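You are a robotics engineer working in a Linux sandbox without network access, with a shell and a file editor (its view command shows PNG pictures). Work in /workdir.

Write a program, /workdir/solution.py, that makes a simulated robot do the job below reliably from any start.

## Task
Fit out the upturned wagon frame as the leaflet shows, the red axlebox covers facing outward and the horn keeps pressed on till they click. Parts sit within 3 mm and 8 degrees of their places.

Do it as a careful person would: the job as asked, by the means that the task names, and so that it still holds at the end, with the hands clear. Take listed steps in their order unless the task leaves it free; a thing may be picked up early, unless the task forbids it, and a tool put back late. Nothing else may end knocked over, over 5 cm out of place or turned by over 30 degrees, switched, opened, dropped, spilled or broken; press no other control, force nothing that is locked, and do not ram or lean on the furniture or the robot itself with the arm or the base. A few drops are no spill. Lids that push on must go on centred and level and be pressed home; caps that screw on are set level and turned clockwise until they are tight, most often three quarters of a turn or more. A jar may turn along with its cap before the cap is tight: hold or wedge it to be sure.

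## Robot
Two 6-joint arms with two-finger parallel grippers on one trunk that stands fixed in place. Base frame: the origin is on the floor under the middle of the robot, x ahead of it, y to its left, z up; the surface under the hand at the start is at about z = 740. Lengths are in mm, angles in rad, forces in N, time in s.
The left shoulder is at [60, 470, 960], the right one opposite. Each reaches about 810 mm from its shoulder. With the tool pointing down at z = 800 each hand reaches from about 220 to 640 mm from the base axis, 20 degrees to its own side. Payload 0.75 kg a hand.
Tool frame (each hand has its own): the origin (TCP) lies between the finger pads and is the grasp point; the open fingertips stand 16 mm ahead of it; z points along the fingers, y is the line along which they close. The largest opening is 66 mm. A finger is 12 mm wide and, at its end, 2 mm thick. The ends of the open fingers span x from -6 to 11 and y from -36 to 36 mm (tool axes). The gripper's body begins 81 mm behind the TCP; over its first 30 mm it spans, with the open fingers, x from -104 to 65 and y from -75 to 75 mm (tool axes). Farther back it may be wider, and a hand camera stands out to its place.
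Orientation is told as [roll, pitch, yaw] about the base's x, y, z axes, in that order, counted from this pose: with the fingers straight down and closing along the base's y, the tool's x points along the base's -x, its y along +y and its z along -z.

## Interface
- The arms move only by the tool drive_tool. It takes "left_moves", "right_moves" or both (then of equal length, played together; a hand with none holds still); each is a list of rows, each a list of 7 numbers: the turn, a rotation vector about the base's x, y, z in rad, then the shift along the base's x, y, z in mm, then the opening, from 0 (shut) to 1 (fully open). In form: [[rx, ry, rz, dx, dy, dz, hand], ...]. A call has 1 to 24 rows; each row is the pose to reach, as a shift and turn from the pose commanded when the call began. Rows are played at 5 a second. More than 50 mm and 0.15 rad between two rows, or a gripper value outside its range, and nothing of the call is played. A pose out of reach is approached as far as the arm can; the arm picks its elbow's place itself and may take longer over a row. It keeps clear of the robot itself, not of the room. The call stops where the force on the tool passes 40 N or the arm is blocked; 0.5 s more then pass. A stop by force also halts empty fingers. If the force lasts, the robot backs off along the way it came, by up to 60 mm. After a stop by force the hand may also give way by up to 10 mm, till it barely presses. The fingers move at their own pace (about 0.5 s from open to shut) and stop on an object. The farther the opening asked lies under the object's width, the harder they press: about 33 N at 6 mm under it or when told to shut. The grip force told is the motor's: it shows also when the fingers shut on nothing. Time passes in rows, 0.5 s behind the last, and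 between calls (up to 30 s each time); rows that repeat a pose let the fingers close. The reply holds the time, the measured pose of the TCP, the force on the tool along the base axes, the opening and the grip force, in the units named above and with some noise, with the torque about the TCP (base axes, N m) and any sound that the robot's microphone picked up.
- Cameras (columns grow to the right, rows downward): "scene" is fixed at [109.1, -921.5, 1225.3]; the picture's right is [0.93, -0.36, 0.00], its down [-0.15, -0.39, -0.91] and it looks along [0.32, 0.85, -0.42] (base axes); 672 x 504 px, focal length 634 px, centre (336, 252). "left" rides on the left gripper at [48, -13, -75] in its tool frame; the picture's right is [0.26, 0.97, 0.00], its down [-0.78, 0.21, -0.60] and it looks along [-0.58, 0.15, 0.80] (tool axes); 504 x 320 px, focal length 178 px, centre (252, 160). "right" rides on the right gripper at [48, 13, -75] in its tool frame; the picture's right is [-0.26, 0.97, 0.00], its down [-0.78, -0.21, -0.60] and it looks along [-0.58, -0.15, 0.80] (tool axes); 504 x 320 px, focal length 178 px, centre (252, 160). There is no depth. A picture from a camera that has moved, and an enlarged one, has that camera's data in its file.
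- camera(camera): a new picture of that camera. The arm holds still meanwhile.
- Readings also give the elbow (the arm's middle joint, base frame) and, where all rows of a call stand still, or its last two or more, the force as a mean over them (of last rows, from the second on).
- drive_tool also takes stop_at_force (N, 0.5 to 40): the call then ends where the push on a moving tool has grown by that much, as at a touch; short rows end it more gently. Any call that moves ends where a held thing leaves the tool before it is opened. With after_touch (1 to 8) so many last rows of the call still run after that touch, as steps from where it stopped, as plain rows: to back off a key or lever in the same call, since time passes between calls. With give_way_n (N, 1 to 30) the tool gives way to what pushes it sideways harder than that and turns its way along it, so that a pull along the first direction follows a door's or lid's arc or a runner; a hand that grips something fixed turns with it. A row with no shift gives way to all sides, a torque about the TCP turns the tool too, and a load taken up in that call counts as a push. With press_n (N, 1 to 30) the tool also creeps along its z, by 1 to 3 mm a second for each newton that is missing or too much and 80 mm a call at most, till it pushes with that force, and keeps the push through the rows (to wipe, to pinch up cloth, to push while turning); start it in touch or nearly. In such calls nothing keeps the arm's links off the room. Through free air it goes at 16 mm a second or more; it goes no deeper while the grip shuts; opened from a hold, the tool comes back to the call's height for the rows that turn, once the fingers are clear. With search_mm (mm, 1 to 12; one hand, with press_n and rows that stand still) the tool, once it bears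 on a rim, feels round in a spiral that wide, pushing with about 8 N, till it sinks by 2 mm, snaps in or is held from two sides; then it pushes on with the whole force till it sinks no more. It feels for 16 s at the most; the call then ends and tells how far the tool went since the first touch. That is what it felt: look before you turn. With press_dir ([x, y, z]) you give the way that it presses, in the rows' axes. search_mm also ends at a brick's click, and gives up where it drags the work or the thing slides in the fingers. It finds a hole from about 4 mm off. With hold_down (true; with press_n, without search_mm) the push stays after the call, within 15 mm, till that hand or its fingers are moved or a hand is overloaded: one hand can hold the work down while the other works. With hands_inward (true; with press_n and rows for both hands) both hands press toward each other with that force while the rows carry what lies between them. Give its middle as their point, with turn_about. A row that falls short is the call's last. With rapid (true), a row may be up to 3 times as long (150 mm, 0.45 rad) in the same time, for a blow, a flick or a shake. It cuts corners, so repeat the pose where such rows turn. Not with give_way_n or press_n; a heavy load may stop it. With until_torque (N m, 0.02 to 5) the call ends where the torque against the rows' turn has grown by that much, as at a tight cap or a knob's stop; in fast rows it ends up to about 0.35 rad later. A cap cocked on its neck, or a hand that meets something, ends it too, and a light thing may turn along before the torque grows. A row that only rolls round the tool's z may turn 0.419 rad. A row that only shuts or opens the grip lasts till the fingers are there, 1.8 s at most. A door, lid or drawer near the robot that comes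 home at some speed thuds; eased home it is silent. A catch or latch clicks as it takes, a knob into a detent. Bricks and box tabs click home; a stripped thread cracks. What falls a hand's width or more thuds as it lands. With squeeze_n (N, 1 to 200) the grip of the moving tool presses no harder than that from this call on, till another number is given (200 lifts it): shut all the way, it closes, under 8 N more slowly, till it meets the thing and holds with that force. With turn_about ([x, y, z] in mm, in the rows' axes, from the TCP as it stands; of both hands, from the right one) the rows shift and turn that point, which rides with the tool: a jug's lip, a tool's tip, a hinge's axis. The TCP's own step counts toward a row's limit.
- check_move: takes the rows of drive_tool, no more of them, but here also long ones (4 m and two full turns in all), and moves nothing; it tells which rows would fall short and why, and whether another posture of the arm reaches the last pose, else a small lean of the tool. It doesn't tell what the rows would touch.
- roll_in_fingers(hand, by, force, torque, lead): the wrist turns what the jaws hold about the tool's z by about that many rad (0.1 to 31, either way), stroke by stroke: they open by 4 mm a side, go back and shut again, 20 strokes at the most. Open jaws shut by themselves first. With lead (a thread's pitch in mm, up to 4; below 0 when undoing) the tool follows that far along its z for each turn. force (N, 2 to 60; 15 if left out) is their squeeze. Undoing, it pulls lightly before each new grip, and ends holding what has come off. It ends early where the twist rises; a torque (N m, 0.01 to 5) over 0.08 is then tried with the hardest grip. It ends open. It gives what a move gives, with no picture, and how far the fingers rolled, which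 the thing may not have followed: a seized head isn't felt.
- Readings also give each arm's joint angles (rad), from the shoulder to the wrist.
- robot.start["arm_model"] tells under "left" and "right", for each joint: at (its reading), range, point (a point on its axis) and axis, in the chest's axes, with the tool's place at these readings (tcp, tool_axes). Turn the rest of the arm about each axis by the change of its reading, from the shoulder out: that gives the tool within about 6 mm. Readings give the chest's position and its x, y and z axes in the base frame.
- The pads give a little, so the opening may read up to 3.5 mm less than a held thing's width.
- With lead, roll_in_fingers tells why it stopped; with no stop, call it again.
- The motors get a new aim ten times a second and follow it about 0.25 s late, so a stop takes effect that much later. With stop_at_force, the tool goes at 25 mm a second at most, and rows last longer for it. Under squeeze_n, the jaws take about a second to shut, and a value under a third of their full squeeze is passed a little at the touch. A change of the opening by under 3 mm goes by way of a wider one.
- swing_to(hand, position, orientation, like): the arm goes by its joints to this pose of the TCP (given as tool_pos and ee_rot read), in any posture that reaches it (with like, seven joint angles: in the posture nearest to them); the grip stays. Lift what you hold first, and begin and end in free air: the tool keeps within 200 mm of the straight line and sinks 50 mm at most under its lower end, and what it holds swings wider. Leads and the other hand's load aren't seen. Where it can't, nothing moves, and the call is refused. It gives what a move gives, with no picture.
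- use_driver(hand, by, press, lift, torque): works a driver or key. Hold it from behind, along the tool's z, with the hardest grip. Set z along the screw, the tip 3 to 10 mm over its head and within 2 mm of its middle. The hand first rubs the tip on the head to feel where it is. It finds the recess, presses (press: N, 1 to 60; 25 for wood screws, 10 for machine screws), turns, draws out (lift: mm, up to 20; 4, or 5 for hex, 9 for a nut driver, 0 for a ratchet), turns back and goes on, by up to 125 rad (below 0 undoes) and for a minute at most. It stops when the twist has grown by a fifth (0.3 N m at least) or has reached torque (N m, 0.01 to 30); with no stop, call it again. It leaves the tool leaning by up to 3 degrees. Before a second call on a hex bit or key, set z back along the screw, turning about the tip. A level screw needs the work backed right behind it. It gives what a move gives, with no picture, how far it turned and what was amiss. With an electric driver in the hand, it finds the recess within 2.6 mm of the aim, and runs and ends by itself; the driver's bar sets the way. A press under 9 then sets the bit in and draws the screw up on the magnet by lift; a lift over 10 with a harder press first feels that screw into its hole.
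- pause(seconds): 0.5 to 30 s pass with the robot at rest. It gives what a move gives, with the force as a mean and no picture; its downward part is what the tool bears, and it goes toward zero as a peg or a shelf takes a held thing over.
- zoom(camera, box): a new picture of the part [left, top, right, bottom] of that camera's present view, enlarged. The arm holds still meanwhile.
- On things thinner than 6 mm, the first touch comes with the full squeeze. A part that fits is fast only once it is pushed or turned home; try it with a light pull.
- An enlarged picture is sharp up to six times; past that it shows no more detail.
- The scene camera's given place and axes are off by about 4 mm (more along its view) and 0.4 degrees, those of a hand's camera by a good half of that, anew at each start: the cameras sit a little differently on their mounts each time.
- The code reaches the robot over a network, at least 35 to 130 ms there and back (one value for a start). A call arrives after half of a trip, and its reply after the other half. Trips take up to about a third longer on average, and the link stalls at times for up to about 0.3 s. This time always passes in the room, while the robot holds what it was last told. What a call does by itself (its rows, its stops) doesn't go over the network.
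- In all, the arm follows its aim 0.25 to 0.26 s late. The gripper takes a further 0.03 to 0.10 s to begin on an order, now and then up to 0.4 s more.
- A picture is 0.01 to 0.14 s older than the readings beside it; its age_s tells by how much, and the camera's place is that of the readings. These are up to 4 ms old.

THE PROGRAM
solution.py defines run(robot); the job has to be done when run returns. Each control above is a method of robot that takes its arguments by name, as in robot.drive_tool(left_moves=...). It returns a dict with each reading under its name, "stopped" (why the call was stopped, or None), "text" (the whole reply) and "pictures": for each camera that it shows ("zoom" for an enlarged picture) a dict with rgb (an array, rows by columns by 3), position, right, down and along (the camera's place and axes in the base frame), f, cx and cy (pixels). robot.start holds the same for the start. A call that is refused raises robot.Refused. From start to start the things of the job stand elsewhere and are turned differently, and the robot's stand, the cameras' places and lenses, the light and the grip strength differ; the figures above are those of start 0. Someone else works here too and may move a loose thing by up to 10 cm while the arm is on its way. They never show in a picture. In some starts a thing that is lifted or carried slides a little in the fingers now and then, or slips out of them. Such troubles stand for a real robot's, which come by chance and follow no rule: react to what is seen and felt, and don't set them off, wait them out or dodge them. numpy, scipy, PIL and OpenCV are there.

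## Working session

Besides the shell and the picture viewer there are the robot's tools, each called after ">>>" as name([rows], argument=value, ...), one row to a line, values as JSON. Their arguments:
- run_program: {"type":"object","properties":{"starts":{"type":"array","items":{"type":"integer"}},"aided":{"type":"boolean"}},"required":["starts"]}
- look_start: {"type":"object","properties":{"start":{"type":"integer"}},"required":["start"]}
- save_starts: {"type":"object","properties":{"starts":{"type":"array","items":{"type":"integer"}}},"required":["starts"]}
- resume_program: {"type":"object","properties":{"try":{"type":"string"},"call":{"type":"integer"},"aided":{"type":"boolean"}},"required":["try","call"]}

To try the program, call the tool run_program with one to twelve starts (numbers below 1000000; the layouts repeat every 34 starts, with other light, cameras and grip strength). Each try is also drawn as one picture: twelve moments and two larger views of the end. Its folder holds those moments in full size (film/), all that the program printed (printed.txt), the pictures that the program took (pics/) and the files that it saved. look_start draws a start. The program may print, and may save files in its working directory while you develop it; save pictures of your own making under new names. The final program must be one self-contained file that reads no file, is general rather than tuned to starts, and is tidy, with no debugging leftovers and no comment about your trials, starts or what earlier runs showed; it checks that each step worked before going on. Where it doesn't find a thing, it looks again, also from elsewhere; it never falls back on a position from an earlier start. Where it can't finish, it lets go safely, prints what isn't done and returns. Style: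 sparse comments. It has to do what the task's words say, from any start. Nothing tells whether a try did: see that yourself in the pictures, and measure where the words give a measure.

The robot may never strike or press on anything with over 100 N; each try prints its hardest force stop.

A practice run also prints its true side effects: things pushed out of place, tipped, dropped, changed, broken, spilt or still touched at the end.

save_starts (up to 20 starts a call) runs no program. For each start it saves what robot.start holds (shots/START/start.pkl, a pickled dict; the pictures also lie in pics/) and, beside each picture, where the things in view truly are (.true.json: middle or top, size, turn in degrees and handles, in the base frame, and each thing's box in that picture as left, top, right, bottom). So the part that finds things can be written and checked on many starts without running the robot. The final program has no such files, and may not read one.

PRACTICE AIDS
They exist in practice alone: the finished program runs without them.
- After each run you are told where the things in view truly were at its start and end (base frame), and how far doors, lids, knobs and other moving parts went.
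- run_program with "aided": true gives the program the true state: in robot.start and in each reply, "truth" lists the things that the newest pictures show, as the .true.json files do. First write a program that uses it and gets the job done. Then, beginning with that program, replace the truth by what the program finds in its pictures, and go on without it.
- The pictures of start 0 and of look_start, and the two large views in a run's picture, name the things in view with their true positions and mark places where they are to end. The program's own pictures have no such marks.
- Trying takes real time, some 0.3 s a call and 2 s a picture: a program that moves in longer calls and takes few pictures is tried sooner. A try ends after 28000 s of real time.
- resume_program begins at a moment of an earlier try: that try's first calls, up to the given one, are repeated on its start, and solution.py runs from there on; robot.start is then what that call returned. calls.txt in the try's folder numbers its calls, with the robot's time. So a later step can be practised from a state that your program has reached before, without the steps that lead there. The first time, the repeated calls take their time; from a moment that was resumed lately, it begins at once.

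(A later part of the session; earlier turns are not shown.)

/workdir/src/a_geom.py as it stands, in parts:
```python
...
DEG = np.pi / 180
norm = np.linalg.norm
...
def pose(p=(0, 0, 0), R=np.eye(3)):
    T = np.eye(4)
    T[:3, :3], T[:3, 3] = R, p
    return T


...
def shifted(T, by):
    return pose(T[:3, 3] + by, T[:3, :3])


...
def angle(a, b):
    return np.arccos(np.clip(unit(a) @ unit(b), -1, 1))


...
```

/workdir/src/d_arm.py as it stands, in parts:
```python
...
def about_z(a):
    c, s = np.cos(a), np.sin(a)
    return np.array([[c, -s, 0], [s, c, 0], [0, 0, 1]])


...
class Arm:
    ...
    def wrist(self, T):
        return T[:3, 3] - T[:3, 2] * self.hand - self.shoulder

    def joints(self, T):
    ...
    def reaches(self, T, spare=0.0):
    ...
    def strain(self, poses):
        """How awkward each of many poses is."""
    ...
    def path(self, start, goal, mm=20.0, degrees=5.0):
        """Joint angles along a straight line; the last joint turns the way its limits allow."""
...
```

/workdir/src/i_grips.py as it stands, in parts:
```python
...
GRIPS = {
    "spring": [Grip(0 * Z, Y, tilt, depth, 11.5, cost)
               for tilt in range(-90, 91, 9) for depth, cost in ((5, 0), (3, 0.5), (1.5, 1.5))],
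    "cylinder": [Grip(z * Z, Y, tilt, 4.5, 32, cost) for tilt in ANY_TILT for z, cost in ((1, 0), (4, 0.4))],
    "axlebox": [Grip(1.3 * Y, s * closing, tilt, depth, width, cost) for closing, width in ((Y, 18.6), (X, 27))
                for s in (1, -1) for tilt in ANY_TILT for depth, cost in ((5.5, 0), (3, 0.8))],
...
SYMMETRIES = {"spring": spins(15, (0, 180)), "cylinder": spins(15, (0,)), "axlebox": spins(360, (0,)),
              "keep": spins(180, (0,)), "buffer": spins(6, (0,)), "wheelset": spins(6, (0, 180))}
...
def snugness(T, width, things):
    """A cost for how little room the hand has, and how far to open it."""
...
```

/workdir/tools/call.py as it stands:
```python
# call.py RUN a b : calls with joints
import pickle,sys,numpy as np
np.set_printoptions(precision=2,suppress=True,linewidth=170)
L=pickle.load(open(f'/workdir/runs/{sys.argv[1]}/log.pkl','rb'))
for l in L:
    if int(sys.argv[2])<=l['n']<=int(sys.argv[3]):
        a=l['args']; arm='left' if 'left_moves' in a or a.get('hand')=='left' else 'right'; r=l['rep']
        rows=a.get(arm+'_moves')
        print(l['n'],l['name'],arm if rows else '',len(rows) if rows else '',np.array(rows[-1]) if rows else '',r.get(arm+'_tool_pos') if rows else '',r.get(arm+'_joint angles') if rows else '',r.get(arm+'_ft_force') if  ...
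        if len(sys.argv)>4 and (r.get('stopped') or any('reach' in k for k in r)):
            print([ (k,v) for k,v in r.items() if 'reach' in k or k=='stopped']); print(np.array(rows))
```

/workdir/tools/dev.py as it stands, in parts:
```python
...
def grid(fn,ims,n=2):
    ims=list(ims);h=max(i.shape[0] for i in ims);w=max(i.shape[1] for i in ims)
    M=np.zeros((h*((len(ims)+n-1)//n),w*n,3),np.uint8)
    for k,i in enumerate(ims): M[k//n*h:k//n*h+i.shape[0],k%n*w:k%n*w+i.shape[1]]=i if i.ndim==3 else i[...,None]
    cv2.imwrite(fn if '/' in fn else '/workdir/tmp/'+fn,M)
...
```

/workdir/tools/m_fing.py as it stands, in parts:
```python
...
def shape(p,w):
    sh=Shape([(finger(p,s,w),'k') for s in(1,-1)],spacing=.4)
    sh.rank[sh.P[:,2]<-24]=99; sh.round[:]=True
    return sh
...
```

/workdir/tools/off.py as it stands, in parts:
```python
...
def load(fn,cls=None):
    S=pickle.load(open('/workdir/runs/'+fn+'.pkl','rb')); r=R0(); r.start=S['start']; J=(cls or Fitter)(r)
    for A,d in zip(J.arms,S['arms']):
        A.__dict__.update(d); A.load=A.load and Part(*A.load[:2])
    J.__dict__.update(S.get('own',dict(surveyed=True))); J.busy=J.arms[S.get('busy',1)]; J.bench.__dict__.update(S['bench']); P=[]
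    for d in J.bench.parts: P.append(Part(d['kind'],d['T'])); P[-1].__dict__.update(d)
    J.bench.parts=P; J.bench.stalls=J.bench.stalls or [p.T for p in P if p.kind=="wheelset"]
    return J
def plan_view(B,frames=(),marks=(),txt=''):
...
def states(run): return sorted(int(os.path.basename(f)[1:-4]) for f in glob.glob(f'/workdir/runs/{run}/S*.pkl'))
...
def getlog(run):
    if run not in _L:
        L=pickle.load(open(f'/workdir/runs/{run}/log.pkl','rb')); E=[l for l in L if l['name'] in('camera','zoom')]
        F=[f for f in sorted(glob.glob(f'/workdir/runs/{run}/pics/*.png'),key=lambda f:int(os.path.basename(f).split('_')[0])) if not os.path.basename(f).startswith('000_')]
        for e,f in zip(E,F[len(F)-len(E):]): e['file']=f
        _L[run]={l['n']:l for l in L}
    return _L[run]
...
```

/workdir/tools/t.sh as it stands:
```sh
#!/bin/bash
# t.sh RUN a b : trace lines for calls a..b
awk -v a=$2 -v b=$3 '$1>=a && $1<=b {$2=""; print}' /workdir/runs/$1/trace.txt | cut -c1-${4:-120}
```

```bash
cd /workdir; cat > tools/tru.py <<'E'
# tru.py RUN name : changes in the true places of things with that name
import pickle,sys,numpy as np
L=pickle.load(open(f'/workdir/runs/{sys.argv[1]}/log.pkl','rb')); seen=[]
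a,b=(int(sys.argv[3]),int(sys.argv[4])) if len(sys.argv)>3 else (0,1e9)
for l in L:
    for x in l['rep'].get('truth') or []:
        if sys.argv[2] in x['name']:
            c=np.array(x['centre'])
            if all(np.linalg.norm(c-s)>2.5 for s in seen):
                seen.append(c)
                if a<=l['n']<=b: print(l['n'],x['name'],c,x['yaw'],x['tilt'])
E
python tools/tru.py 033_start5 spring | head -30; tools/t.sh 033_start5 150 420 | grep -v -e saved -e glided | head -70
```

```text
0 axle spring [ 638. -132.  749.] 91.0 0
0 axle spring [363.  -5. 749.] -9.0 0
0 axle spring [ 634. -416.  759.] 7.0 0
0 axle spring [ 484. -272.  759.] 158.0 0
241 axle spring [329. -46. 749.] 21.0 1
409 axle spring [319. -82.   6.] -73.0 90
742 axle spring [ 486. -271.  800.] 159.0 0
744 axle spring [ 560. -363.  787.] 113.0 1
759 axle spring [ 558. -362.  759.] 112.0 0
1332 axle spring [ 558. -364.  803.] 113.0 0
1336 axle spring [498. -14. 837.] -128.0 2
1348 axle spring [497. -16. 784.] -128.0 0
1369 axle spring [498. -15. 771.] -128.0 0
1393 axle spring [ 636. -417.  800.] 18.0 1
1396 axle spring [366. -12. 834.] 122.0 2
1408 axle spring [366. -11. 782.] 122.0 1
1416 axle spring [366. -10. 771.] 122.0 1
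1439 axle spring [ 639. -132.  791.] 83.0 2
1441 axle spring [ 493. -143.  834.] 126.0 5
1463 axle spring [ 493. -146.  781.] 126.0 0
1483 axle spring [ 493. -145.  771.] 125.0 0
152  inspect keep 0.76 [581.3 -217.7 746.5] 0.29
156  inspect axlebox 0.84 [662.0 -222.1 751.3] 0.37
160  inspect spring 0.88 [485.3 -271.5 760.7] 0.65
164  inspect axlebox 0.89 [617.8 -310.9 760.9] 0.48
168  inspect keep 0.71 [353.5 -335.4 745.5] 3.76
172  inspect axlebox 0.88 [705.8 -335.8 751.1] 0.27
176  inspect keep 0.76 [470.0 -392.1 754.9] 1.33
180  inspect spring 0.88 [635.7 -414.6 760.2] 1.09
184  inspect cylinder 0.61 [580.9 -443.4 764.1] 1.68
188  inspect axlebox 0.87 [506.9 -519.1 750.8] 0.32
188  aside keep [394.8 -139.7 746.1] 1.52
190  before pick keep 0.81 [0.3 1.0 0.3] 0.31
198  at pick [0.2 -1.0 0.8] [-0.1 0.1 -0.0]
199  width 43.70 44 28.80
201  in hand 0.75 [-0.4 -0.1 -0.5] [0.1 1.1 0.2]
203  in hand 0.79 [-0.4 -0.1 0.6] [0.7 1.9 0.4]
210  press [-0.3 0.4 2.9] 0.01 4.40
211  press [-0.1 0.5 0.0] 0.19 4.20
212  press [0.1 0.6 -0.6] 4.19 11.50
219  inspect keep 0.76 [438.3 -580.6 746.4] 0.20
219  tow 2 1 [442.2 -16.9 740.0] -170.29
224  frame 0.83 [0.9 -0.5 -0.3] [0.2 -0.3 0.1]
234  towed [-31.3 -19.7 3.0] [0.8 15.1 3.1] 11.80
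235  towed [-22.2 -7.7 3.0] [-0.2 16.3 1.6] 11.80
236  towed [-13.8 -0.6 3.0] [0.9 16.9 0.6] 11.80
241  find frame 0.87 773 [13.4 11.6 -0.5] [0.0 -0.1 5.0]
241  aside spring [363.8 -3.1 748.9] 6.29
245  before pick spring 0.00 [0.0 0.0 2.6] 2.55
245  TROUBLE the spring has been moved
249  find frame 0.83 753 [-0.4 1.3 -0.1] [-0.0 0.0 -0.3]
253  inspect None 0.00 [363.8 -3.1 748.9] 0.00
255  inspect None 0.00 [363.8 -3.1 748.9] 0.00
388  tow 2 1 [446.9 -108.8 740.0] -134.10
392  frame 0.81 [-0.2 0.5 -0.2] [0.1 0.1 0.1]
402  towed [4.8 -8.4 1.1] [7.5 12.3 -8.2] 11.80
403  towed [1.3 -0.4 1.1] [10.9 12.7 -13.3] 11.80
404  towed [0.4 1.4 1.3] [3.7 6.8 -12.5] 11.80
409  find frame 0.82 666 [-5.6 2.2 0.4] [0.0 0.1 1.9]
409  aside buffer [397.3 223.6 761.6] 13.96
412  before pick buffer 0.85 [0.1 0.2 0.2] -0.30
420  at pick [-0.9 1.0 0.9] [0.4 0.7 0.4]
```

```bash
cd /workdir; export OMP_NUM_THREADS=1; cat > tmp/x.py <<'E'
exec(open('/workdir/tools/off.py').read())
r='033_start5'; print(states(r)[:20])
ims=[plan_view(load(f'{r}/S{n}').bench,txt=str(n)) for n in states(r)[:2]]
for n in (224,241):
    ims.append(cv2.resize(cv2.imread(getlog(r)[n]['file']),ims[0].shape[1::-1]))
grid('a.png',ims,2)
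E
python tmp/x.py; python tools/tru.py 033_start5 frame | head -20
```

```text
[188, 241, 245, 249, 255, 322, 388, 409, 461, 482, 532, 573, 593, 614, 664, 707, 728, 782, 804, 949]
0 wagon frame [535.  32. 774.] -9.0 0
241 wagon frame [454.  -6. 774.] 14.0 0
409 wagon frame [ 440. -108.  774.] 48.0 0
461 wagon frame [421.   4. 774.] 72.0 0
482 wagon frame [444. -40. 774.] 87.0 0
593 wagon frame [526. -55. 774.] 53.0 0
614 wagon frame [493. -23. 774.] 33.0 0
728 wagon frame [491. -61. 774.] 46.0 0
782 wagon frame [419. -21. 774.] 79.0 0
804 wagon frame [429. -78. 774.] 88.0 0
```

View /workdir/tmp/a.png

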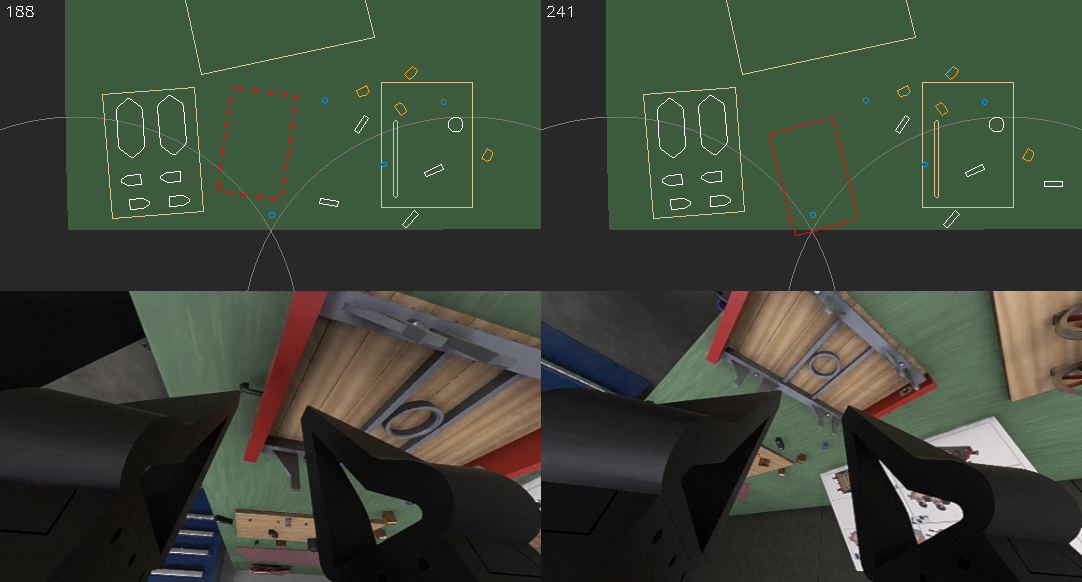

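```bash
cd /workdir; export OMP_NUM_THREADS=1; for s in 5 7 1 12; do echo == $s; grep -E " (tow|aside|plan buffer|regrasp|verify buffer)" runs/033_start$s/trace.txt | grep -v towed | awk '$1<1200' | cut -d' ' -f1,3- | cut -c1-70 | uniq -f1 | head -32; done; cat tools/b1.py; cat > tmp/x.py <<'E'
exec(open('/workdir/tools/off.py').read())
ims=[]
for r,ns in (('033_start7',(0,488)),('033_start1',(0,387)),('033_start12',(0,700,891)),('033_start6',(0,1240))):
    for n in ns:
        n=min(states(r),key=lambda s:abs(s-n)); ims.append(plan_view(load(f'{r}/S{n}').bench,txt=r[9:]+':'+str(n)))
grid('a.png',ims,3)
E
python tmp/x.py
```

```text
== 5
188 aside keep [394.8 -139.7 746.1] 1.52
219 tow 2 1 [442.2 -16.9 740.0] -170.29
241 aside spring [363.8 -3.1 748.9] 6.29
388 tow 2 1 [446.9 -108.8 740.0] -134.10
409 aside buffer [397.3 223.6 761.6] 13.96
440 tow 2 -1 [425.0 6.7 740.0] -106.66
461 tow 1 1 [451.1 -47.1 740.0] -93.82
482 plan buffer 2 0.33 left [390.4 318.2 761.7] [0.4 18.0]
532 verify buffer 2 0.81 [1.3 0.1 1.6] [4.5 -0.2 -0.0]
532 plan buffer 3 0.00 left [455.5 236.4 761.8] [1.7 0.0]
573 verify buffer 3 0.84 [1.2 0.0 1.7] [4.9 -0.2 -0.5]
573 tow 2 -1 [543.0 -29.7 740.0] -125.30
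593 tow 1 1 [494.4 -18.1 740.0] -144.64
614 plan buffer 0 6.36 left [447.5 331.6 761.7] [2.4 36.0]
664 verify buffer 0 0.79 [-1.3 -1.3 1.8] [-1.9 2.9 -2.4]
664 plan buffer 1 5.46 left [703.5 404.2 752.0] [23.0 28.1]
664 regrasp 5.69 [703.5 404.2 752.0] [435.9 280.0 773.5]
707 verify buffer 1 0.73 [-1.4 0.1 1.1] [-2.2 3.3 0.1]
707 tow 3 1 [495.9 -59.6 740.0] -135.30
728 aside spring [485.3 -271.5 758.9] 0.82
761 tow 2 -1 [413.6 -25.8 740.0] -102.85
782 tow 1 1 [432.2 -75.0 740.0] -93.57
== 7
188 aside spring [399.7 -69.6 749.0] 1.73
220 aside keep [336.4 -77.7 746.2] 2.26
256 aside axlebox [418.8 -186.0 750.2] 1.67
288 tow 2 1 [494.5 2.6 740.0] 106.33
311 tow 2 -1 [451.0 -35.7 740.0] 88.85
332 tow 1 1 [438.1 -59.1 740.0] 92.96
353 plan buffer 1 0.36 left [420.3 312.0 761.5] [0.2 18.0]
449 verify buffer 1 0.73 [-1.8 -0.0 1.7] [3.9 0.4 0.2]
449 plan buffer 0 0.00 left [366.5 205.8 762.0] [0.6 0.0]
488 verify buffer 0 0.66 [-1.1 0.1 1.4] [4.1 0.4 -0.3]
488 plan buffer 2 inf None None None
488 regrasp inf None None
493 tow 1 -1 [440.7 -59.6 740.0] 94.82
513 plan buffer 2 inf None None None
513 regrasp inf None None
517 tow 1 -1 [435.0 -58.7 740.0] 92.46
537 plan buffer 2 inf None None None
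537 regrasp inf None None
541 tow 1 1 [435.2 -60.5 740.0] 92.68
563 plan buffer 2 inf None None None
563 regrasp inf None None
567 tow 1 -1 [434.3 -59.1 740.0] 92.12
588 plan buffer 2 inf None None None
588 regrasp inf None None
592 tow 1 -1 [435.8 -60.4 740.0] 92.47
612 plan buffer 2 inf None None None
612 regrasp inf None None
616 tow 1 -1 [435.7 -57.9 740.0] 92.60
636 plan buffer 2 inf None None None
636 regrasp inf None None
640 tow 1 -1 [436.4 -60.1 740.0] 92.62
660 plan buffer 2 inf None None None
== 1
188 aside spring [354.3 -33.0 748.9] 0.60
223 aside axlebox [404.1 -67.9 750.0] 1.10
257 tow 1 -1 [450.4 -14.6 740.0] -50.14
278 plan buffer 3 0.14 left [353.4 341.0 761.8] [1.3 12.0]
326 verify buffer 3 0.81 [1.2 0.1 2.0] [3.5 3.1 -0.0]
326 plan buffer 2 0.14 left [415.1 256.8 761.9] [1.4 12.0]
365 verify buffer 2 0.78 [1.3 0.0 2.0] [3.6 3.3 -0.4]
365 tow 1 1 [452.2 -15.4 740.0] -51.30
387 plan buffer 1 inf None None None
387 regrasp inf None None
391 tow 1 1 [447.3 -15.1 740.0] -52.30
411 plan buffer 1 inf None None None
411 regrasp inf None None
415 tow 1 -1 [447.5 -15.1 740.0] -52.17
437 plan buffer 1 inf None None None
437 regrasp inf None None
441 tow 1 1 [448.1 -15.1 740.0] -52.25
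462 plan buffer 1 inf None None None
462 regrasp inf None None
466 tow 1 -1 [447.1 -17.2 740.0] -51.21
488 aside spring [334.4 -102.1 748.9] 1.32
523 aside axlebox [300.3 -183.9 750.1] 5.32
556 aside spring [381.1 -179.8 748.9] 1.40
588 tow 2 1 [335.3 -1.3 740.0] -87.27
610 tow 3 -1 [460.4 -34.8 740.0] -134.43
631 tow 2 1 [422.5 -12.8 740.0] -152.12
652 tow 1 1 [457.7 78.1 740.0] 175.86
672 plan buffer 0 1.77 left [357.5 245.8 761.6] [9.0 0.0]
714 verify buffer 0 0.71 [-1.3 0.2 1.6] [0.6 4.2 0.2]
714 plan buffer 1 0.21 left [410.9 352.5 761.9] [2.9 0.0]
753 verify buffer 1 0.67 [-1.3 -0.3 0.7] [0.5 3.6 -0.3]
753 tow 1 1 [423.9 -19.8 740.0] -156.56
== 12
314 aside axlebox [493.4 -171.3 750.0] 1.48
348 aside spring [361.3 -177.7 749.0] 1.00
380 aside spring [378.5 -221.2 749.0] 1.20
411 aside keep [379.4 -293.2 746.1] 6.29
450 aside axlebox [512.4 -280.2 750.0] 1.52
483 aside cylinder [556.3 -251.7 756.1] 1.67
515 tow 3 -1 [387.9 11.2 740.0] -21.09
537 tow 2 1 [391.3 -133.5 740.0] -59.82
559 tow 1 -1 [395.4 -80.0 740.0] -70.33
578 plan buffer 2 0.06 left [317.4 300.3 762.0] [0.4 6.0]
630 verify buffer 2 0.76 [1.4 -0.0 1.3] [4.4 1.3 -0.2]
630 plan buffer 3 0.04 left [372.0 209.9 761.9] [1.4 6.0]
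668 verify buffer 3 0.83 [1.1 -0.1 1.6] [4.7 1.4 -0.2]
668 plan buffer 0 inf None None None
668 regrasp 8.38 [313.3 204.7 761.9] [318.8 180.7 773.0]
700 plan buffer 0 inf None None None
700 regrasp 8.31 [320.8 182.2 761.6] [318.8 180.7 773.0]
705 tow 1 1 [388.1 -82.9 740.0] -77.15
725 plan buffer 0 inf None None None
725 regrasp 8.31 [320.8 182.2 761.6] [318.8 180.7 773.0]
729 tow 1 1 [385.9 -86.3 740.0] -78.83
749 plan buffer 0 inf None None None
749 regrasp 9.35 [320.8 182.2 761.6] [314.6 180.0 773.0]
782 plan buffer 0 14.30 right [320.2 181.3 762.0] [34.8 19.6]
782 regrasp 8.87 [320.2 181.3 762.0] [318.6 180.4 773.0]
816 plan buffer 0 11.80 right [319.2 177.9 761.9] [35.4 12.0]
816 regrasp 9.00 [319.2 177.9 761.9] [318.6 180.4 773.0]
858 verify buffer 0 0.78 [-1.2 -0.1 1.5] [-4.5 -0.9 -0.3]
858 plan buffer 1 inf None None None
858 regrasp 8.73 [375.7 305.6 762.0] [318.8 180.7 773.0]
891 plan buffer 1 inf None None None
891 regrasp 8.32 [315.4 177.7 761.6] [324.7 177.3 773.0]
exec(open('/workdir/tools/off.py').read())
ims=[]
class Sim(Fitter):
    def tow(s,end,path): print('grip %.1f'%s.tow_stand(end,path)[0].cost,end='; '); s.bench.frame=path[-1]; s.Fs.append(path[-1])
    def pick(s,plan): s.bench.parts.remove(plan.part); s.kind=plan.part.kind; plan.arm.jaws=lambda *a:0
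    def set_down(s,arm,st): s.bench.add(s.kind,st.place); s.M.append(st.place[:3,3])
    def insert(s,*a): pass
    def verify(s,kind,i,arm=None): s.bench.fitted.add((kind,i))
def trace(*a):
  if a[0]!='plan' or a[3]>3: print(' '.join('%.1f'%x if isinstance(x,float) else str(x.round().astype(int)[:2]) if isinstance(x,np.ndarray) else str(x) for x in a),end='; ')
for fn in sys.argv[1:]:
    J=load(fn,Sim); J.Fs=[]; J.surveyed=True; J.M=[]; B0=copy.copy(J.bench); B0.parts=list(B0.parts); t=time.time()
    for _ in range(80):
        try:
            if J.undone() and J.troubles[J.stage]<5: J.step()
        except Trouble as e: print('TROUBLE',e,end='; '); J.troubles[J.stage]+=1
    print('\n==',fn,'%.0fs'%(time.time()-t),len(J.undone()))
    ims.append(plan_view(B0,J.Fs,J.M,fn))
grid('a.png',ims,2)
```

View /workdir/tmp/a.png

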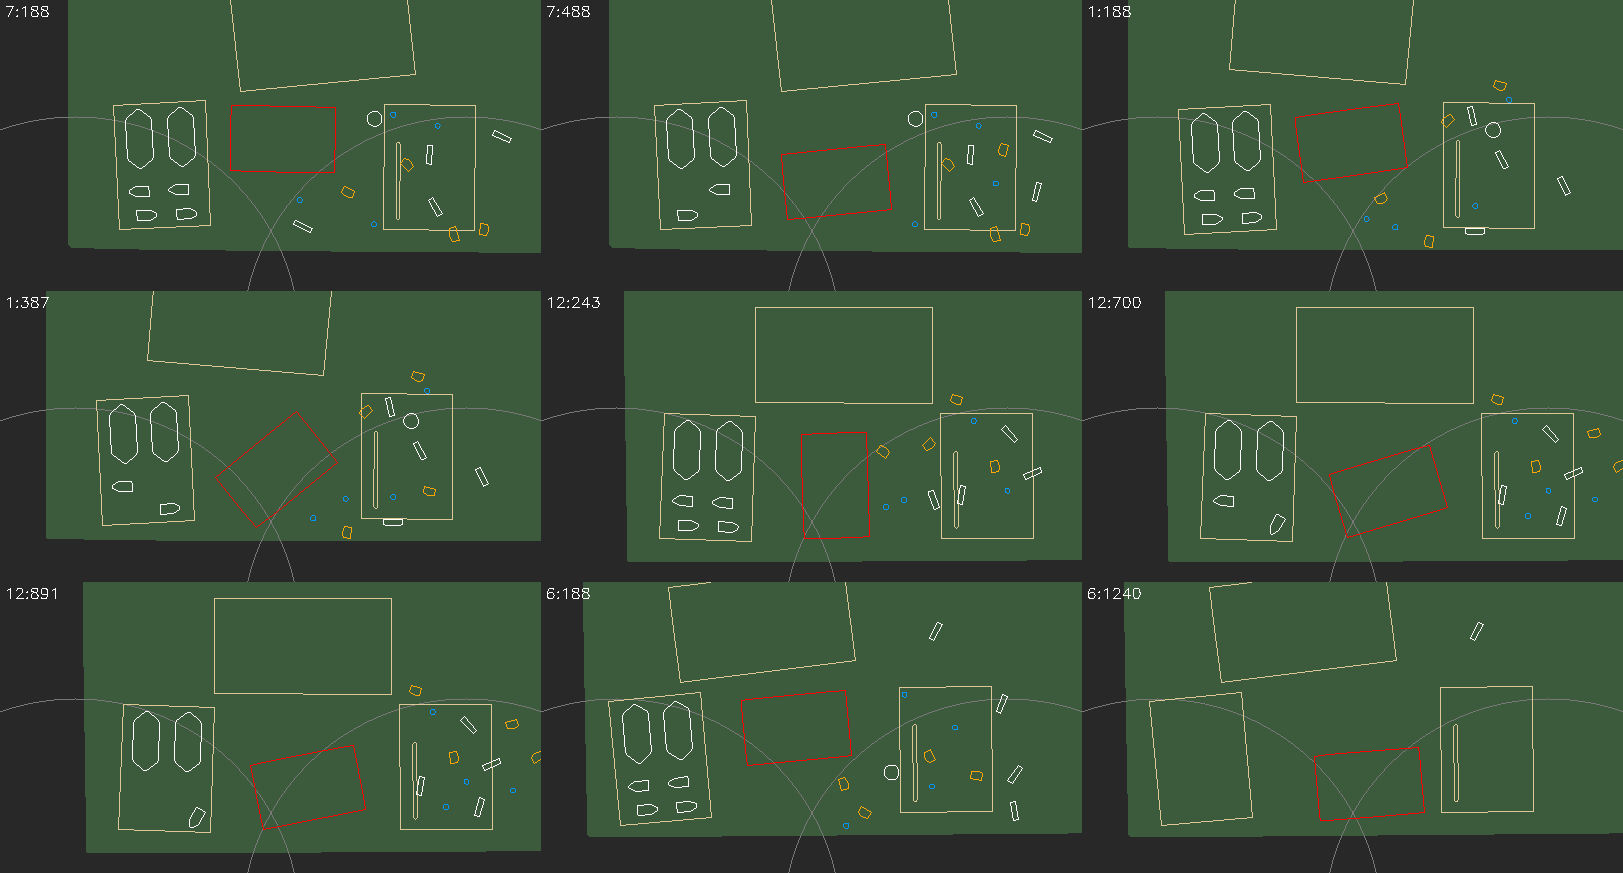

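```bash
cd /workdir; export OMP_NUM_THREADS=1; tools/t.sh 033_start6 1236 1275 | grep -v -e saved -e glided | head -12; python tools/tru.py 033_start6 keep | head -6; echo; tools/t.sh 033_start2 1480 1620 | grep -v -e saved -e glided -e press -e frame\ 0 -e "in hand"| head -40; echo; tools/t.sh 033_start3 1340 1380 | grep -v -e saved ; python tools/call.py 033_start3 1364 1367;  tools/t.sh 033_start12 420 430;  python tools/call.py 033_start12 424 426
```

```text
1240  frame 0.80 [-0.2 0.0 0.2] [-0.1 0.2 0.0]
1240  verify keep 0 0.74 [0.1 0.3 0.8] [-1.2 1.1 -0.6]
1240  plan keep 1 inf None None None
1240  regrasp inf None None
1240  TROUBLE no way to bring a keep to its place
1244  find frame 0.71 814 [0.5 0.6 0.1] [-0.1 -0.0 -0.1]
1244  plan keep 1 inf None None None
1244  regrasp inf None None
1244  TROUBLE no way to bring a keep to its place
1248  find frame 0.72 814 [0.1 0.2 0.0] [-0.1 -0.0 -0.1]
1248  tow 1 -1 [406.8 -37.6 740.0] -89.71
1253  frame 0.82 [0.6 -1.7 -0.1] [-0.1 0.1 0.3]

1496  lined up [-0.5 -0.2 -8.9] [1.6 0.1 0.3]
1505  verify keep 0 0.70 [0.2 0.0 0.0] [-0.5 0.1 0.1]
1505  plan keep 1 2.29 right [610.5 -276.2 756.0] [17.7 18.0]
1507  before pick keep 0.84 [0.4 0.5 -0.2] 0.20
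1519  at pick [-2.0 -1.6 1.3] [-0.3 0.6 -0.3]
1520  width 43.50 44 28.30
1537  lined up [-0.7 0.4 -8.9] [-0.3 0.7 0.3]
1547  verify keep 1 0.79 [0.1 -0.1 0.1] [0.1 0.9 0.2]
1547  tow 2 -1 [350.4 91.7 740.0] -77.13
1561  towed [-4.4 -2.5 3.2] [14.1 -11.1 -16.5] 12.00
1562  towed [-2.6 -2.2 3.5] [14.8 -10.5 -14.0] 12.00
1563  towed [-1.1 -1.5 3.3] [13.5 -6.6 -15.7] 12.00
1568  tow 2 1 [407.7 147.7 740.0] -49.69
1568  TROUBLE the frame can't be gripped
1572  tow 3 1 [467.9 78.6 740.0] -43.45
1572  TROUBLE the frame can't be gripped
1576  tow 2 1 [428.0 124.1 740.0] -47.29
1576  TROUBLE the frame can't be gripped
1580  tow 3 1 [440.7 120.1 740.0] -44.88
1580  TROUBLE the frame can't be gripped
1584  tow 2 1 [417.3 145.9 740.0] -47.04
1584  TROUBLE the frame can't be gripped
1587  tow 2 1 [437.1 106.4 740.0] -47.95
1587  TROUBLE the frame can't be gripped
1590  plan keep 2 inf None None None
1590  regrasp 29.89 [318.8 -322.3 752.6] [534.8 -9.0 756.0]
1593  before pick keep 0.68 [0.7 -0.7 -1.4] -0.26
1601  at pick [-0.2 -0.8 1.0] [-0.3 0.1 0.2]
1602  width 11.20 12 28.60

1342  glided [-0.0 -1.0 0.4] [1.9 -1.1 2.5] 499.74
1344  frame 0.83 [0.2 0.0 -0.2] [-0.3 -0.2 -0.0]
1344  in hand 0.71 [0.0 0.0 -0.1] [0.2 -0.1 0.1]
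1344  lined up [0.7 0.7 -9.3] [0.0 -0.4 0.2]
1345  press [-0.6 -1.0 6.5] 0.37 3.60
1346  press [-0.5 -0.7 3.1] 0.00 4.20
1347  press [-0.4 -0.5 1.0] 1.49 4.90
1348  press [-0.2 -0.3 0.0] 4.84 9.10 snap
1353  frame 0.84 [-0.0 0.4 0.2] [-0.1 -0.4 0.0]
1353  verify keep 2 0.72 [-0.1 0.3 0.6] [-0.8 -0.5 -0.3]
1353  tow 2 -1 [499.6 3.1 740.0] 82.01
1357  frame 0.81 [-0.1 -0.0 -0.6] [0.2 0.0 0.1]
1362  glided [0.3 0.0 0.7] [0.2 -1.3 0.7] 443.06
1367  TROUBLE right arm: stopped in row 5 (right hand): the force on the tool passed its limit at 40 N (the readings are
1374  find frame 0.67 637 [7.0 4.8 0.0] [0.0 -0.0 1.9]
1378  frame 0.83 [0.0 -0.3 0.3] [0.3 0.1 0.1]
1378  verify buffer 3 0.70 [1.3 -0.1 1.5] [-3.8 2.2 0.1]
1364 drive_tool right 2 [-0.    0.   -0.    0.02  0.03 -6.21  0.52] [371.0, -138.2, 772.8] [0.962, 0.627, 0.0, 1.702, -0.461, 0.822, -1.389] [1.2, 0.9, 4.6] 33.4 
1365 drive_tool right 1 [-0.    0.   -0.   -0.   -0.   -2.83  0.52] [371.3, -138.6, 769.6] [0.962, 0.634, 0.0, 1.703, -0.464, 0.819, -1.386] [0.5, 0.5, 3.8] 33.4 
1366 drive_tool right 3 [0. 0. 0. 0. 0. 0. 0.] [371.3, -137.8, 769.7] [0.962, 0.634, 0.0, 1.703, -0.466, 0.815, -1.386] [1.8, 3.5, 5.3] 11.9 
1367 drive_tool right 19 [ -0.01  -0.01   0.4  129.21  25.45   8.37   0.  ] [383.1, -135.1, 769.4] [0.942, 0.656, 0.0, 1.656, -0.45, 0.831, -1.457] [17.1, 16.9, -8.2] 11.9 
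422  at pick [0.5 0.2 -1.0] [0.0 0.1 0.1]
423  width 43.40 44 32.00
425  in hand 0.79 [-0.4 -0.2 0.3] [0.7 -0.6 0.7]
427  TROUBLE row 4 steps farther than a row can; nothing moved !! _answer:53 < call:67 < call:2257 < play:750 < follow:7
427  saved S427
424 drive_tool right 5 [ 0.01 -0.   -0.   -2.54  0.04 45.62  0.  ] [374.1, -293.0, 799.4] [0.867, 0.627, 0.0, 1.831, -0.712, 1.278, 2.459] [4.6, 4.1, -7.0] 43.4 
425 zoom        
426 drive_tool right 24 [  -0.89    0.97    1.92   53.64 -249.84    8.02    0.  ] [428.4, -538.5, 815.7] [-0.084, 0.227, 0.0, 2.512, -2.588, 0.368, 1.127] [-2.4, 1.2, 2.7] 43.4 
```

```bash
cd /workdir; export OMP_NUM_THREADS=1; grep "^1367" runs/033_start3/trace.txt | cut -c1-600; grep "^2796" runs/033_start1/trace.txt | cut -c1-400; tools/t.sh 033_start1 1690 1900 | grep -v -e saved -e glided -e "frame 0" | cut -c1-90|head -60;  tools/t.sh 033_start1 2690 2830 | grep -v -e saved -e glided -e "frame 0" | cut -c1-90 | head -30; python tools/tru.py 033_start1 buffer 1700 3100 | head -40
```

```text
1367 1601s TROUBLE right arm: stopped in row 5 (right hand): the force on the tool passed its limit at 40 N (the readings are from after the stop); the commanded pose is now the measured one
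1367 1601s saved S1367
2796 3192s TROUBLE left arm: stopped in row 5 (left hand): the force on the tool passed its limit at 40 N (the readings are from after the stop); the commanded pose is now the measured one
2796 3192s saved S2796
1692  in hand 0.78 [0.1 0.1 -0.2] [-0.2 -0.7 -0.1]
1692  lined up [-0.5 -0.2 -8.6] [-0.4 -0.1 -0.4]
1693  press [0.2 0.9 6.0] 0.57 3.50
1694  press [0.0 0.9 4.3] 2.73 6.60
1695  press [-0.5 1.0 3.9] 7.06 13.00
1696  press [-1.2 1.1 3.7] 9.72 16.90
1697  press [-1.2 1.2 3.6] 12.56 20.40
1698  press [-1.3 1.2 3.5] 15.41 21.00
1699  press [-1.3 1.3 3.2] 17.90 22.80
1700  press [-1.2 1.4 3.1] 20.74 23.30
1703  in hand 0.80 [0.1 0.0 -0.4] [0.5 0.5 -0.0]
1703  seated [1.2 -0.7 -3.7]
1704  TROUBLE the keep doesn't go in
1710  in hand 0.78 [-0.0 -0.1 0.1] [-0.2 -0.2 -0.1]
1717  press [-0.2 0.4 4.0] 0.98 4.50
1718  press [0.8 -0.7 1.0] 0.95 3.80
1719  press [0.9 -1.2 -0.3] 3.79 8.20
1720  press [0.9 -0.8 -0.6] 8.45 17.50
1728  inspect keep 0.81 [399.0 -340.6 756.1] 0.27
1728  plan keep 1 0.00 right [399.0 -340.6 756.1] [0.3 0.0]
1730  before pick keep 0.84 [0.0 -0.0 -0.1] 0.02
1738  at pick [-1.2 -1.3 -0.4] [-0.1 0.2 -0.1]
1739  width 43.60 44 32.60
1741  in hand 0.76 [-0.3 0.1 -0.2] [0.3 0.2 0.2]
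1744  in hand 0.76 [0.1 0.1 -0.2] [0.2 0.3 -0.0]
1751  in hand 0.80 [0.1 -0.0 -0.2] [-0.2 -0.6 0.0]
1751  lined up [-0.2 0.0 -8.6] [-0.5 -0.2 0.1]
1752  press [0.3 0.4 5.3] 0.00 4.30
1753  press [0.2 0.4 4.2] 3.17 7.50
1754  press [-0.1 0.5 0.4] 1.98 4.80
1755  press [0.3 0.2 -0.5] 5.47 9.50 snap
1761  verify keep 1 0.82 [0.0 -0.2 0.3] [0.4 -0.2 0.0]
1764  verify buffer 1 0.79 [-1.3 -0.3 1.7] [-5.0 -0.5 0.0]
1767  verify buffer 0 0.80 [-1.9 0.0 1.3] [-5.5 -0.6 0.1]
1770  verify keep 1 0.75 [0.0 0.1 0.2] [-0.4 -1.2 -0.1]
1773  verify wheelset 0 0.85 [0.4 -0.7 0.4] [-0.0 0.3 0.3]
1776  verify keep 0 0.71 [0.6 -0.1 1.6] [-2.4 1.1 -0.8]
1779  verify cylinder 0 0.90 [-0.6 1.2 3.9] [0.5 -4.2 0.0]
1782  verify cylinder 0 0.64 [-0.1 0.9 -0.1] [-0.9 -1.3 0.0]
1785  verify keep 3 0.72 [-0.0 -0.1 0.0] [0.4 -0.1 -0.1]
1788  verify wheelset 1 0.84 [-0.1 0.2 0.4] [-0.0 0.2 0.1]
1791  verify keep 2 0.81 [0.3 -0.1 0.3] [0.4 -0.1 0.1]
1795  verify buffer 3 0.77 [3.3 -0.3 1.1] [3.0 0.3 0.1]
1798  verify buffer 3 0.68 [2.5 0.2 1.3] [5.4 0.5 0.3]
1801  verify buffer 3 0.77 [3.0 0.5 1.9] [4.4 0.4 -0.2]
1801  TROUBLE a buffer doesn't sit in its place
1810  verify buffer 1 0.77 [-1.4 -0.3 1.5] [-4.4 -0.4 0.4]
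1813  verify buffer 0 0.76 [-2.4 0.1 1.0] [-3.8 -0.4 0.5]
1816  verify buffer 0 0.77 [-1.8 0.0 1.4] [-5.0 -0.5 -0.2]
1819  verify keep 1 0.76 [-0.1 0.1 -0.2] [-0.6 1.8 -0.3]
1822  verify wheelset 0 0.85 [-0.1 -1.2 1.1] [-0.1 0.6 0.3]
1825  verify keep 0 0.81 [-0.2 -0.2 0.7] [-0.0 -0.3 -0.3]
1828  verify cylinder 0 0.64 [1.0 0.4 2.7] [-4.6 -1.4 -0.0]
1831  verify cylinder 0 0.66 [0.2 -0.4 1.4] [0.5 -0.0 0.0]
1834  verify keep 3 0.78 [0.5 -0.1 0.7] [0.4 -0.2 -0.3]
1837  verify wheelset 1 0.88 [-0.0 0.0 0.5] [-0.0 0.2 0.2]
1840  verify keep 2 0.86 [0.2 0.1 0.0] [-0.1 0.2 0.0]
1845  verify buffer 2 0.79 [2.5 -0.1 1.4] [3.0 0.3 -0.2]
1848  verify buffer 2 0.65 [1.7 -0.0 1.2] [5.2 0.5 0.3]
1848  tow 2 -1 [510.7 -24.4 740.0] -114.90
2702  inspect keep 0.49 [531.4 123.3 759.8] 77.57
2704  inspect keep 0.37 [531.9 123.6 759.5] 76.70
2706  inspect None 0.00 [541.1 130.0 748.0] 0.00
2706  TROUBLE a buffer is not to be found
2781  inspect keep 0.39 [531.0 121.6 760.0] 23.50
2783  inspect buffer 0.72 [533.6 124.4 758.3] 95.21
2783  plan buffer 3 3.88 left [533.6 124.4 758.3] [20.6 12.0]
2783  regrasp 1.20 [533.6 124.4 758.3] [521.4 254.8 773.0]
2785  before pick buffer 0.76 [-0.6 -0.1 -0.4] 0.00
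2793  at pick [0.6 -1.2 -0.5] [-0.0 -0.1 -0.0]
2794  width 15.10 16 33.70
2796  TROUBLE left arm: stopped in row 5 (left hand): the force on the tool passed its lim
2804  in hand 0.82 [0.8 0.1 -0.6] [0.4 -12.9 -0.8]
2811  press [0.8 0.5 2.6] 0.00 2.80
2812  press [0.7 0.3 1.4] 3.02 2.60
2813  press [0.6 0.2 -0.4] 5.01 8.70
2821  inspect buffer 0.73 [400.2 239.4 761.9] 89.81
2825  inspect None 0.00 [533.6 124.4 758.3] 0.00
2827  inspect None 0.00 [533.6 124.4 758.3] 0.00
1868 buffer [506.  94. 759.] 133.0 95
1868 buffer [ 476. -190.  759.] -39.0 93
1868 buffer [ 395. -155.  759.] 139.0 94
1868 buffer [586.  58. 759.] 177.0 95
1890 buffer [527. 124. 759.] 119.0 95
1890 buffer [ 427. -144.  759.] -56.0 94
1890 buffer [357. -89. 759.] 122.0 94
1890 buffer [596.  68. 759.] 163.0 95
2802 buffer [426.  38. 923.] 149.0 61
2802 buffer [591.  72. 759.] 164.0 95
2804 buffer [392. 245. 790.] 156.0 77
2819 buffer [394. 244. 762.] -150.0 90
2889 buffer [393. 244. 801.] -151.0 90
2891 buffer [536. 150. 766.] 143.0 90
2898 buffer [530. 137. 759.] 132.0 91
2918 buffer [520. 124. 761.] 163.0 87
2939 buffer [ 343. -108.  798.] 125.0 94
2941 buffer [ 338. -111.  770.] 131.0 94
2953 buffer [ 346. -104.  760.] 142.0 90
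```

```bash
cd /workdir; export OMP_NUM_THREADS=1; python tools/call.py 033_start1 2794 2797; cat > tmp/x.py <<'E'
exec(open('/workdir/tools/off.py').read())
J=load('033_start6/S1240'); B=J.bench; p=B.parts[0]; A=J.arms[1]; print(p.T.round(2),A.offsets/DEG,A.stretch)
things=B.things(p); out=[]
for g in GRIPS['keep']:
  for sk in (0,13,-13,26,-26,39,-39):
    for S in SYMMETRIES['keep']:
        T=pose(p.middle)@pose(R=about_z(sk*DEG))@pose(-p.middle)@p.T@S@g.T
        c=A.strain(T[None])[0]
        if np.isfinite(c): out.append((round(c,1),sk,g.width,g.cost,round(angle(T[:3,2],-Z)/DEG),round(norm(A.wrist(T))),A.reaches(T,3),A.reaches(shifted(T,40*Z)),snugness(T,g.width+28*abs(sk)*DEG,things),(A.joints(T)-A.offsets).round(2)))
for o in sorted(out,key=lambda o:o[0])[:14]: print(*o)
# far parts over all known first states
for r in sorted(glob.glob('/workdir/runs/03[13]_start*')):
    r=os.path.basename(r); J=load(f'{r}/S{states(r)[0]}')
    print(r,sorted([(round(min(norm((q.middle-a.shoulder)[:2]) for a in J.arms)),q.kind) for q in J.bench.parts])[-3:])
E
python tmp/x.py; python - <<'E'
import pickle
S=pickle.load(open('/workdir/shots/6/start.pkl','rb')); print(S['arm_model']['right']['range'])
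E
```

```text
2794 drive_tool left 3 [0. 0. 0. 0. 0. 0. 0.] [532.6, 135.0, 766.3] [0.569, 0.841, 0.0, 1.3, 0.22, 0.691, 1.319] [-6.6, 5.3, 4.9] 15.1 
2795 drive_tool left 8 [ 0.    0.   -0.01 18.27 25.42 -0.76  0.  ] [533.4, 134.6, 765.9] [0.56, 0.853, 0.0, 1.274, 0.25, 0.724, 1.251] [-14.2, 3.2, 6.6] 15.1 
2796 drive_tool left 5 [ -0.01  -0.02  -0.05 -13.61 -24.73  59.13   0.  ] [527.0, 138.5, 770.4] [0.559, 0.845, 0.0, 1.264, 0.239, 0.789, 1.281] [1.8, -0.7, -0.6] 15.1 
2797 pause        
[[  -0.89   -0.46   -0.    761.48]
 [   0.46   -0.89   -0.   -297.26]
 [  -0.     -0.      1.    746.05]
 [   0.      0.      0.      1.  ]] [ 0.42  0.04 -0.16  0.13  0.58  1.64] 585.8776991477439
4.0 39 12 1.5 45 572 False False (inf, 66.0) [ 0.24  1.15  0.87 -0.11  0.32 -3.03]
4.1 39 12 1.5 45 572 False False (inf, 66.0) [ 0.24  1.16  0.87 -0.11  0.32 -3.03]
031_start0 [(503, 'spring'), (553, 'spring'), (581, 'spring')]
031_start10 [(537, 'axlebox'), (626, 'cylinder'), (676, 'keep')]
031_start15 [(566, 'axlebox'), (581, 'keep'), (646, 'spring')]
031_start4 [(539, 'keep'), (551, 'keep'), (611, 'spring')]
031_start9 [(598, 'keep'), (655, 'axlebox'), (694, 'axlebox')]
033_start1 [(582, 'axlebox'), (588, 'spring'), (627, 'axlebox')]
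033_start10 [(537, 'axlebox'), (626, 'cylinder'), (676, 'keep')]
033_start11 [(631, 'axlebox'), (687, 'keep'), (707, 'keep')]
033_start12 [(514, 'wheelset'), (526, 'axlebox'), (574, 'axlebox')]
033_start2 [(584, 'keep'), (609, 'keep'), (655, 'spring')]
033_start3 [(586, 'cylinder'), (652, 'spring'), (713, 'keep')]
033_start5 [(651, 'axlebox'), (660, 'axlebox'), (671, 'spring')]
033_start6 [(527, 'keep'), (603, 'spring'), (722, 'keep')]
033_start7 [(553, 'wheelset'), (572, 'spring'), (578, 'cylinder')]
[[-3.05433, 3.05433], [-1.81514, 1.22173], [0.0, 0.0], [0.03491, 3.10669], [-3.05433, 3.05433], [-1.8326, 2.19911], [-3.05433, 3.05433]]
```

```bash
cd /workdir; tools/t.sh 033_start5 804 1330 | grep -v -e saved -e glided -e "frame 0" | cut -c1-80 | awk 'NR<32 || (NR>48 && NR<90)' ; python tools/tru.py 033_start5 cyl | head -8; tools/t.sh 033_start1 1590 1692 | grep -e lined -e seated -e plan| cut -c1-80
```

```text
804  plan cylinder 0 0.11 right [580.9 -443.4 766.4] [7.3 9.0]
807  before pick cylinder 0.65 [0.5 0.4 -0.8] -2.27
815  at pick [-0.1 -0.9 -0.1] [0.1 0.2 0.1]
816  width 31.40 32 29.40
818  in hand 0.58 [0.1 -0.3 1.6] [-0.7 -0.1 0.3]
822  in hand 0.49 [2.2 0.3 -2.3] [0.9 2.6 -0.1]
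834  in hand 0.51 [-0.6 0.4 0.4] [-2.0 -0.2 0.6]
834  lined up [0.4 1.1 -10.1] [2.4 -0.6 0.0]
846  in hand 0.52 [0.2 0.3 -0.4] [-0.0 -0.9 -0.0]
846  lined up [-0.1 0.8 -10.9] [0.2 -0.6 0.0]
847  press [0.6 -0.7 7.7] 0.00 2.70
848  press [0.8 -0.5 6.1] 2.35 6.00
849  press [0.8 -0.4 5.9] 7.04 10.30
851  press [0.0 0.0 5.9] 10.05 13.00
854  in hand 0.54 [0.3 0.1 -0.2] [0.2 0.7 0.1]
854  seated [-1.2 0.7 -5.6]
857  in hand 0.48 [-1.6 -0.7 0.6] [1.1 -2.2 -0.2]
864  in hand 0.61 [1.2 0.6 -0.3] [-0.9 1.9 0.3]
864  lined up [-1.5 1.3 -10.2] [2.1 2.0 -0.0]
871  in hand 0.53 [1.0 0.4 -1.0] [-0.5 1.6 0.5]
871  lined up [-1.7 2.0 -12.1] [1.6 1.6 0.0]
878  in hand 0.53 [0.5 0.6 -0.4] [-1.2 1.7 0.5]
878  lined up [-1.5 1.3 -9.8] [2.4 1.6 0.0]
885  in hand 0.53 [1.2 1.0 0.0] [-2.5 3.6 0.9]
885  lined up [-1.7 1.3 -11.0] [4.0 2.8 0.0]
892  in hand 0.46 [-1.1 -0.3 0.2] [0.3 -2.9 0.1]
892  lined up [0.1 -0.4 -11.3] [-0.3 -2.5 0.0]
893  press [0.2 0.7 8.7] 0.44 3.30
894  press [-0.2 0.7 8.1] 4.46 7.40
896  press [0.0 0.0 9.3] 9.35 6.60
898  press [0.0 0.0 9.2] 12.20 8.20
964  press [0.4 -0.2 -0.3] 6.55 9.00
972  inspect cylinder 0.65 [559.6 -442.8 765.6] 0.64
1038  plan cylinder 0 0.12 right [559.6 -442.8 766.2] [8.4 9.0]
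1041  before pick cylinder 0.65 [0.8 1.1 -0.6] -0.58
1049  at pick [-0.9 -0.6 -1.0] [0.2 0.5 0.0]
1050  width 31.10 32 29.50
1052  in hand 0.59 [0.2 -0.3 1.8] [-0.8 0.8 0.4]
1055  in hand 0.47 [0.1 -0.1 0.1] [-0.7 -0.4 -0.0]
1062  in hand 0.59 [1.5 0.7 -1.7] [-0.3 1.6 -0.1]
1062  lined up [-1.3 2.3 -11.4] [1.7 1.4 0.0]
1069  in hand 0.59 [1.2 0.9 -1.2] [-1.2 2.0 0.4]
1069  lined up [-1.5 2.2 -12.4] [2.6 1.4 0.0]
1076  in hand 0.56 [-0.6 -0.4 0.5] [0.8 -1.1 -0.3]
1076  lined up [0.4 -0.1 -10.5] [-0.8 -0.4 -0.0]
1077  press [0.0 -0.4 7.3] 0.00 2.30
1078  press [0.2 -0.4 6.9] 4.34 8.00
1080  press [0.0 0.0 6.7] 6.86 10.00
1082  press [0.0 0.0 8.9] 13.61 10.70
1085  in hand 0.54 [-0.1 0.0 -0.1] [-0.4 -0.4 -0.2]
1085  seated [3.0 -3.3 -8.8]
1088  in hand 0.52 [-1.5 -0.8 0.5] [1.5 -3.2 -0.3]
1095  in hand 0.58 [1.3 0.6 -0.2] [-1.1 3.0 0.2]
1095  lined up [-1.1 1.6 -9.9] [2.8 2.3 -0.0]
1102  in hand 0.54 [1.5 0.9 -1.3] [-1.1 2.5 0.5]
1102  lined up [-1.1 2.1 -11.8] [2.8 2.0 -0.0]
1109  in hand 0.55 [-1.0 -0.4 0.8] [0.6 -1.8 -0.1]
1109  lined up [1.0 -0.8 -10.6] [-1.0 -1.1 -0.0]
1110  press [-1.2 1.0 8.9] 1.96 7.20
1111  press [-1.6 1.4 8.9] 6.98 10.70
1113  press [0.0 0.0 9.3] 10.70 9.80
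1116  in hand 0.54 [0.0 -0.1 -0.1] [-0.1 -0.2 -0.1]
1116  seated [2.9 -3.5 -9.2]
1119  in hand 0.52 [-1.8 -1.0 0.7] [1.7 -3.6 -0.3]
1126  in hand 0.57 [0.8 0.3 0.5] [-0.4 2.5 0.2]
1126  lined up [-0.7 0.6 -9.9] [2.2 2.4 -0.0]
1133  in hand 0.53 [-0.7 -0.3 -0.4] [0.8 -2.4 0.0]
1133  lined up [-0.4 -0.5 -11.7] [-1.4 -1.6 0.0]
1134  press [0.1 0.7 9.7] 1.59 2.60
1135  press [-0.1 0.9 7.4] 2.62 4.90
1136  press [-0.2 0.8 7.1] 7.13 9.80
1138  press [0.0 0.0 9.5] 14.22 12.70
0 brake cylinder [ 579. -443.  771.] -70.0 0
818 brake cylinder [ 579. -443.  810.] -70.0 0
821 brake cylinder [425. -81. 791.] 67.0 2
833 brake cylinder [428. -77. 778.] 67.0 4
853 brake cylinder [429. -78. 773.] 67.0 4
856 brake cylinder [429. -77. 785.] 67.0 4
891 brake cylinder [431. -76. 779.] 67.0 11
900 brake cylinder [432. -75. 776.] 67.0 12
1603  plan keep 1 0.00 right [401.1 -339.6 756.0] [0.2 0.0]
1627  lined up [0.2 0.4 -8.3] [-0.4 -0.1 0.1]
1637  seated [0.8 -0.4 -3.8]
1652  lined up [-0.1 0.8 -7.9] [0.6 -0.1 0.1]
1662  seated [0.1 -0.2 -4.0]
1672  lined up [-0.3 0.3 -7.6] [0.8 0.7 0.2]
1682  seated [0.5 -0.7 -3.8]
1692  lined up [-0.5 -0.2 -8.6] [-0.4 -0.1 -0.4]
```

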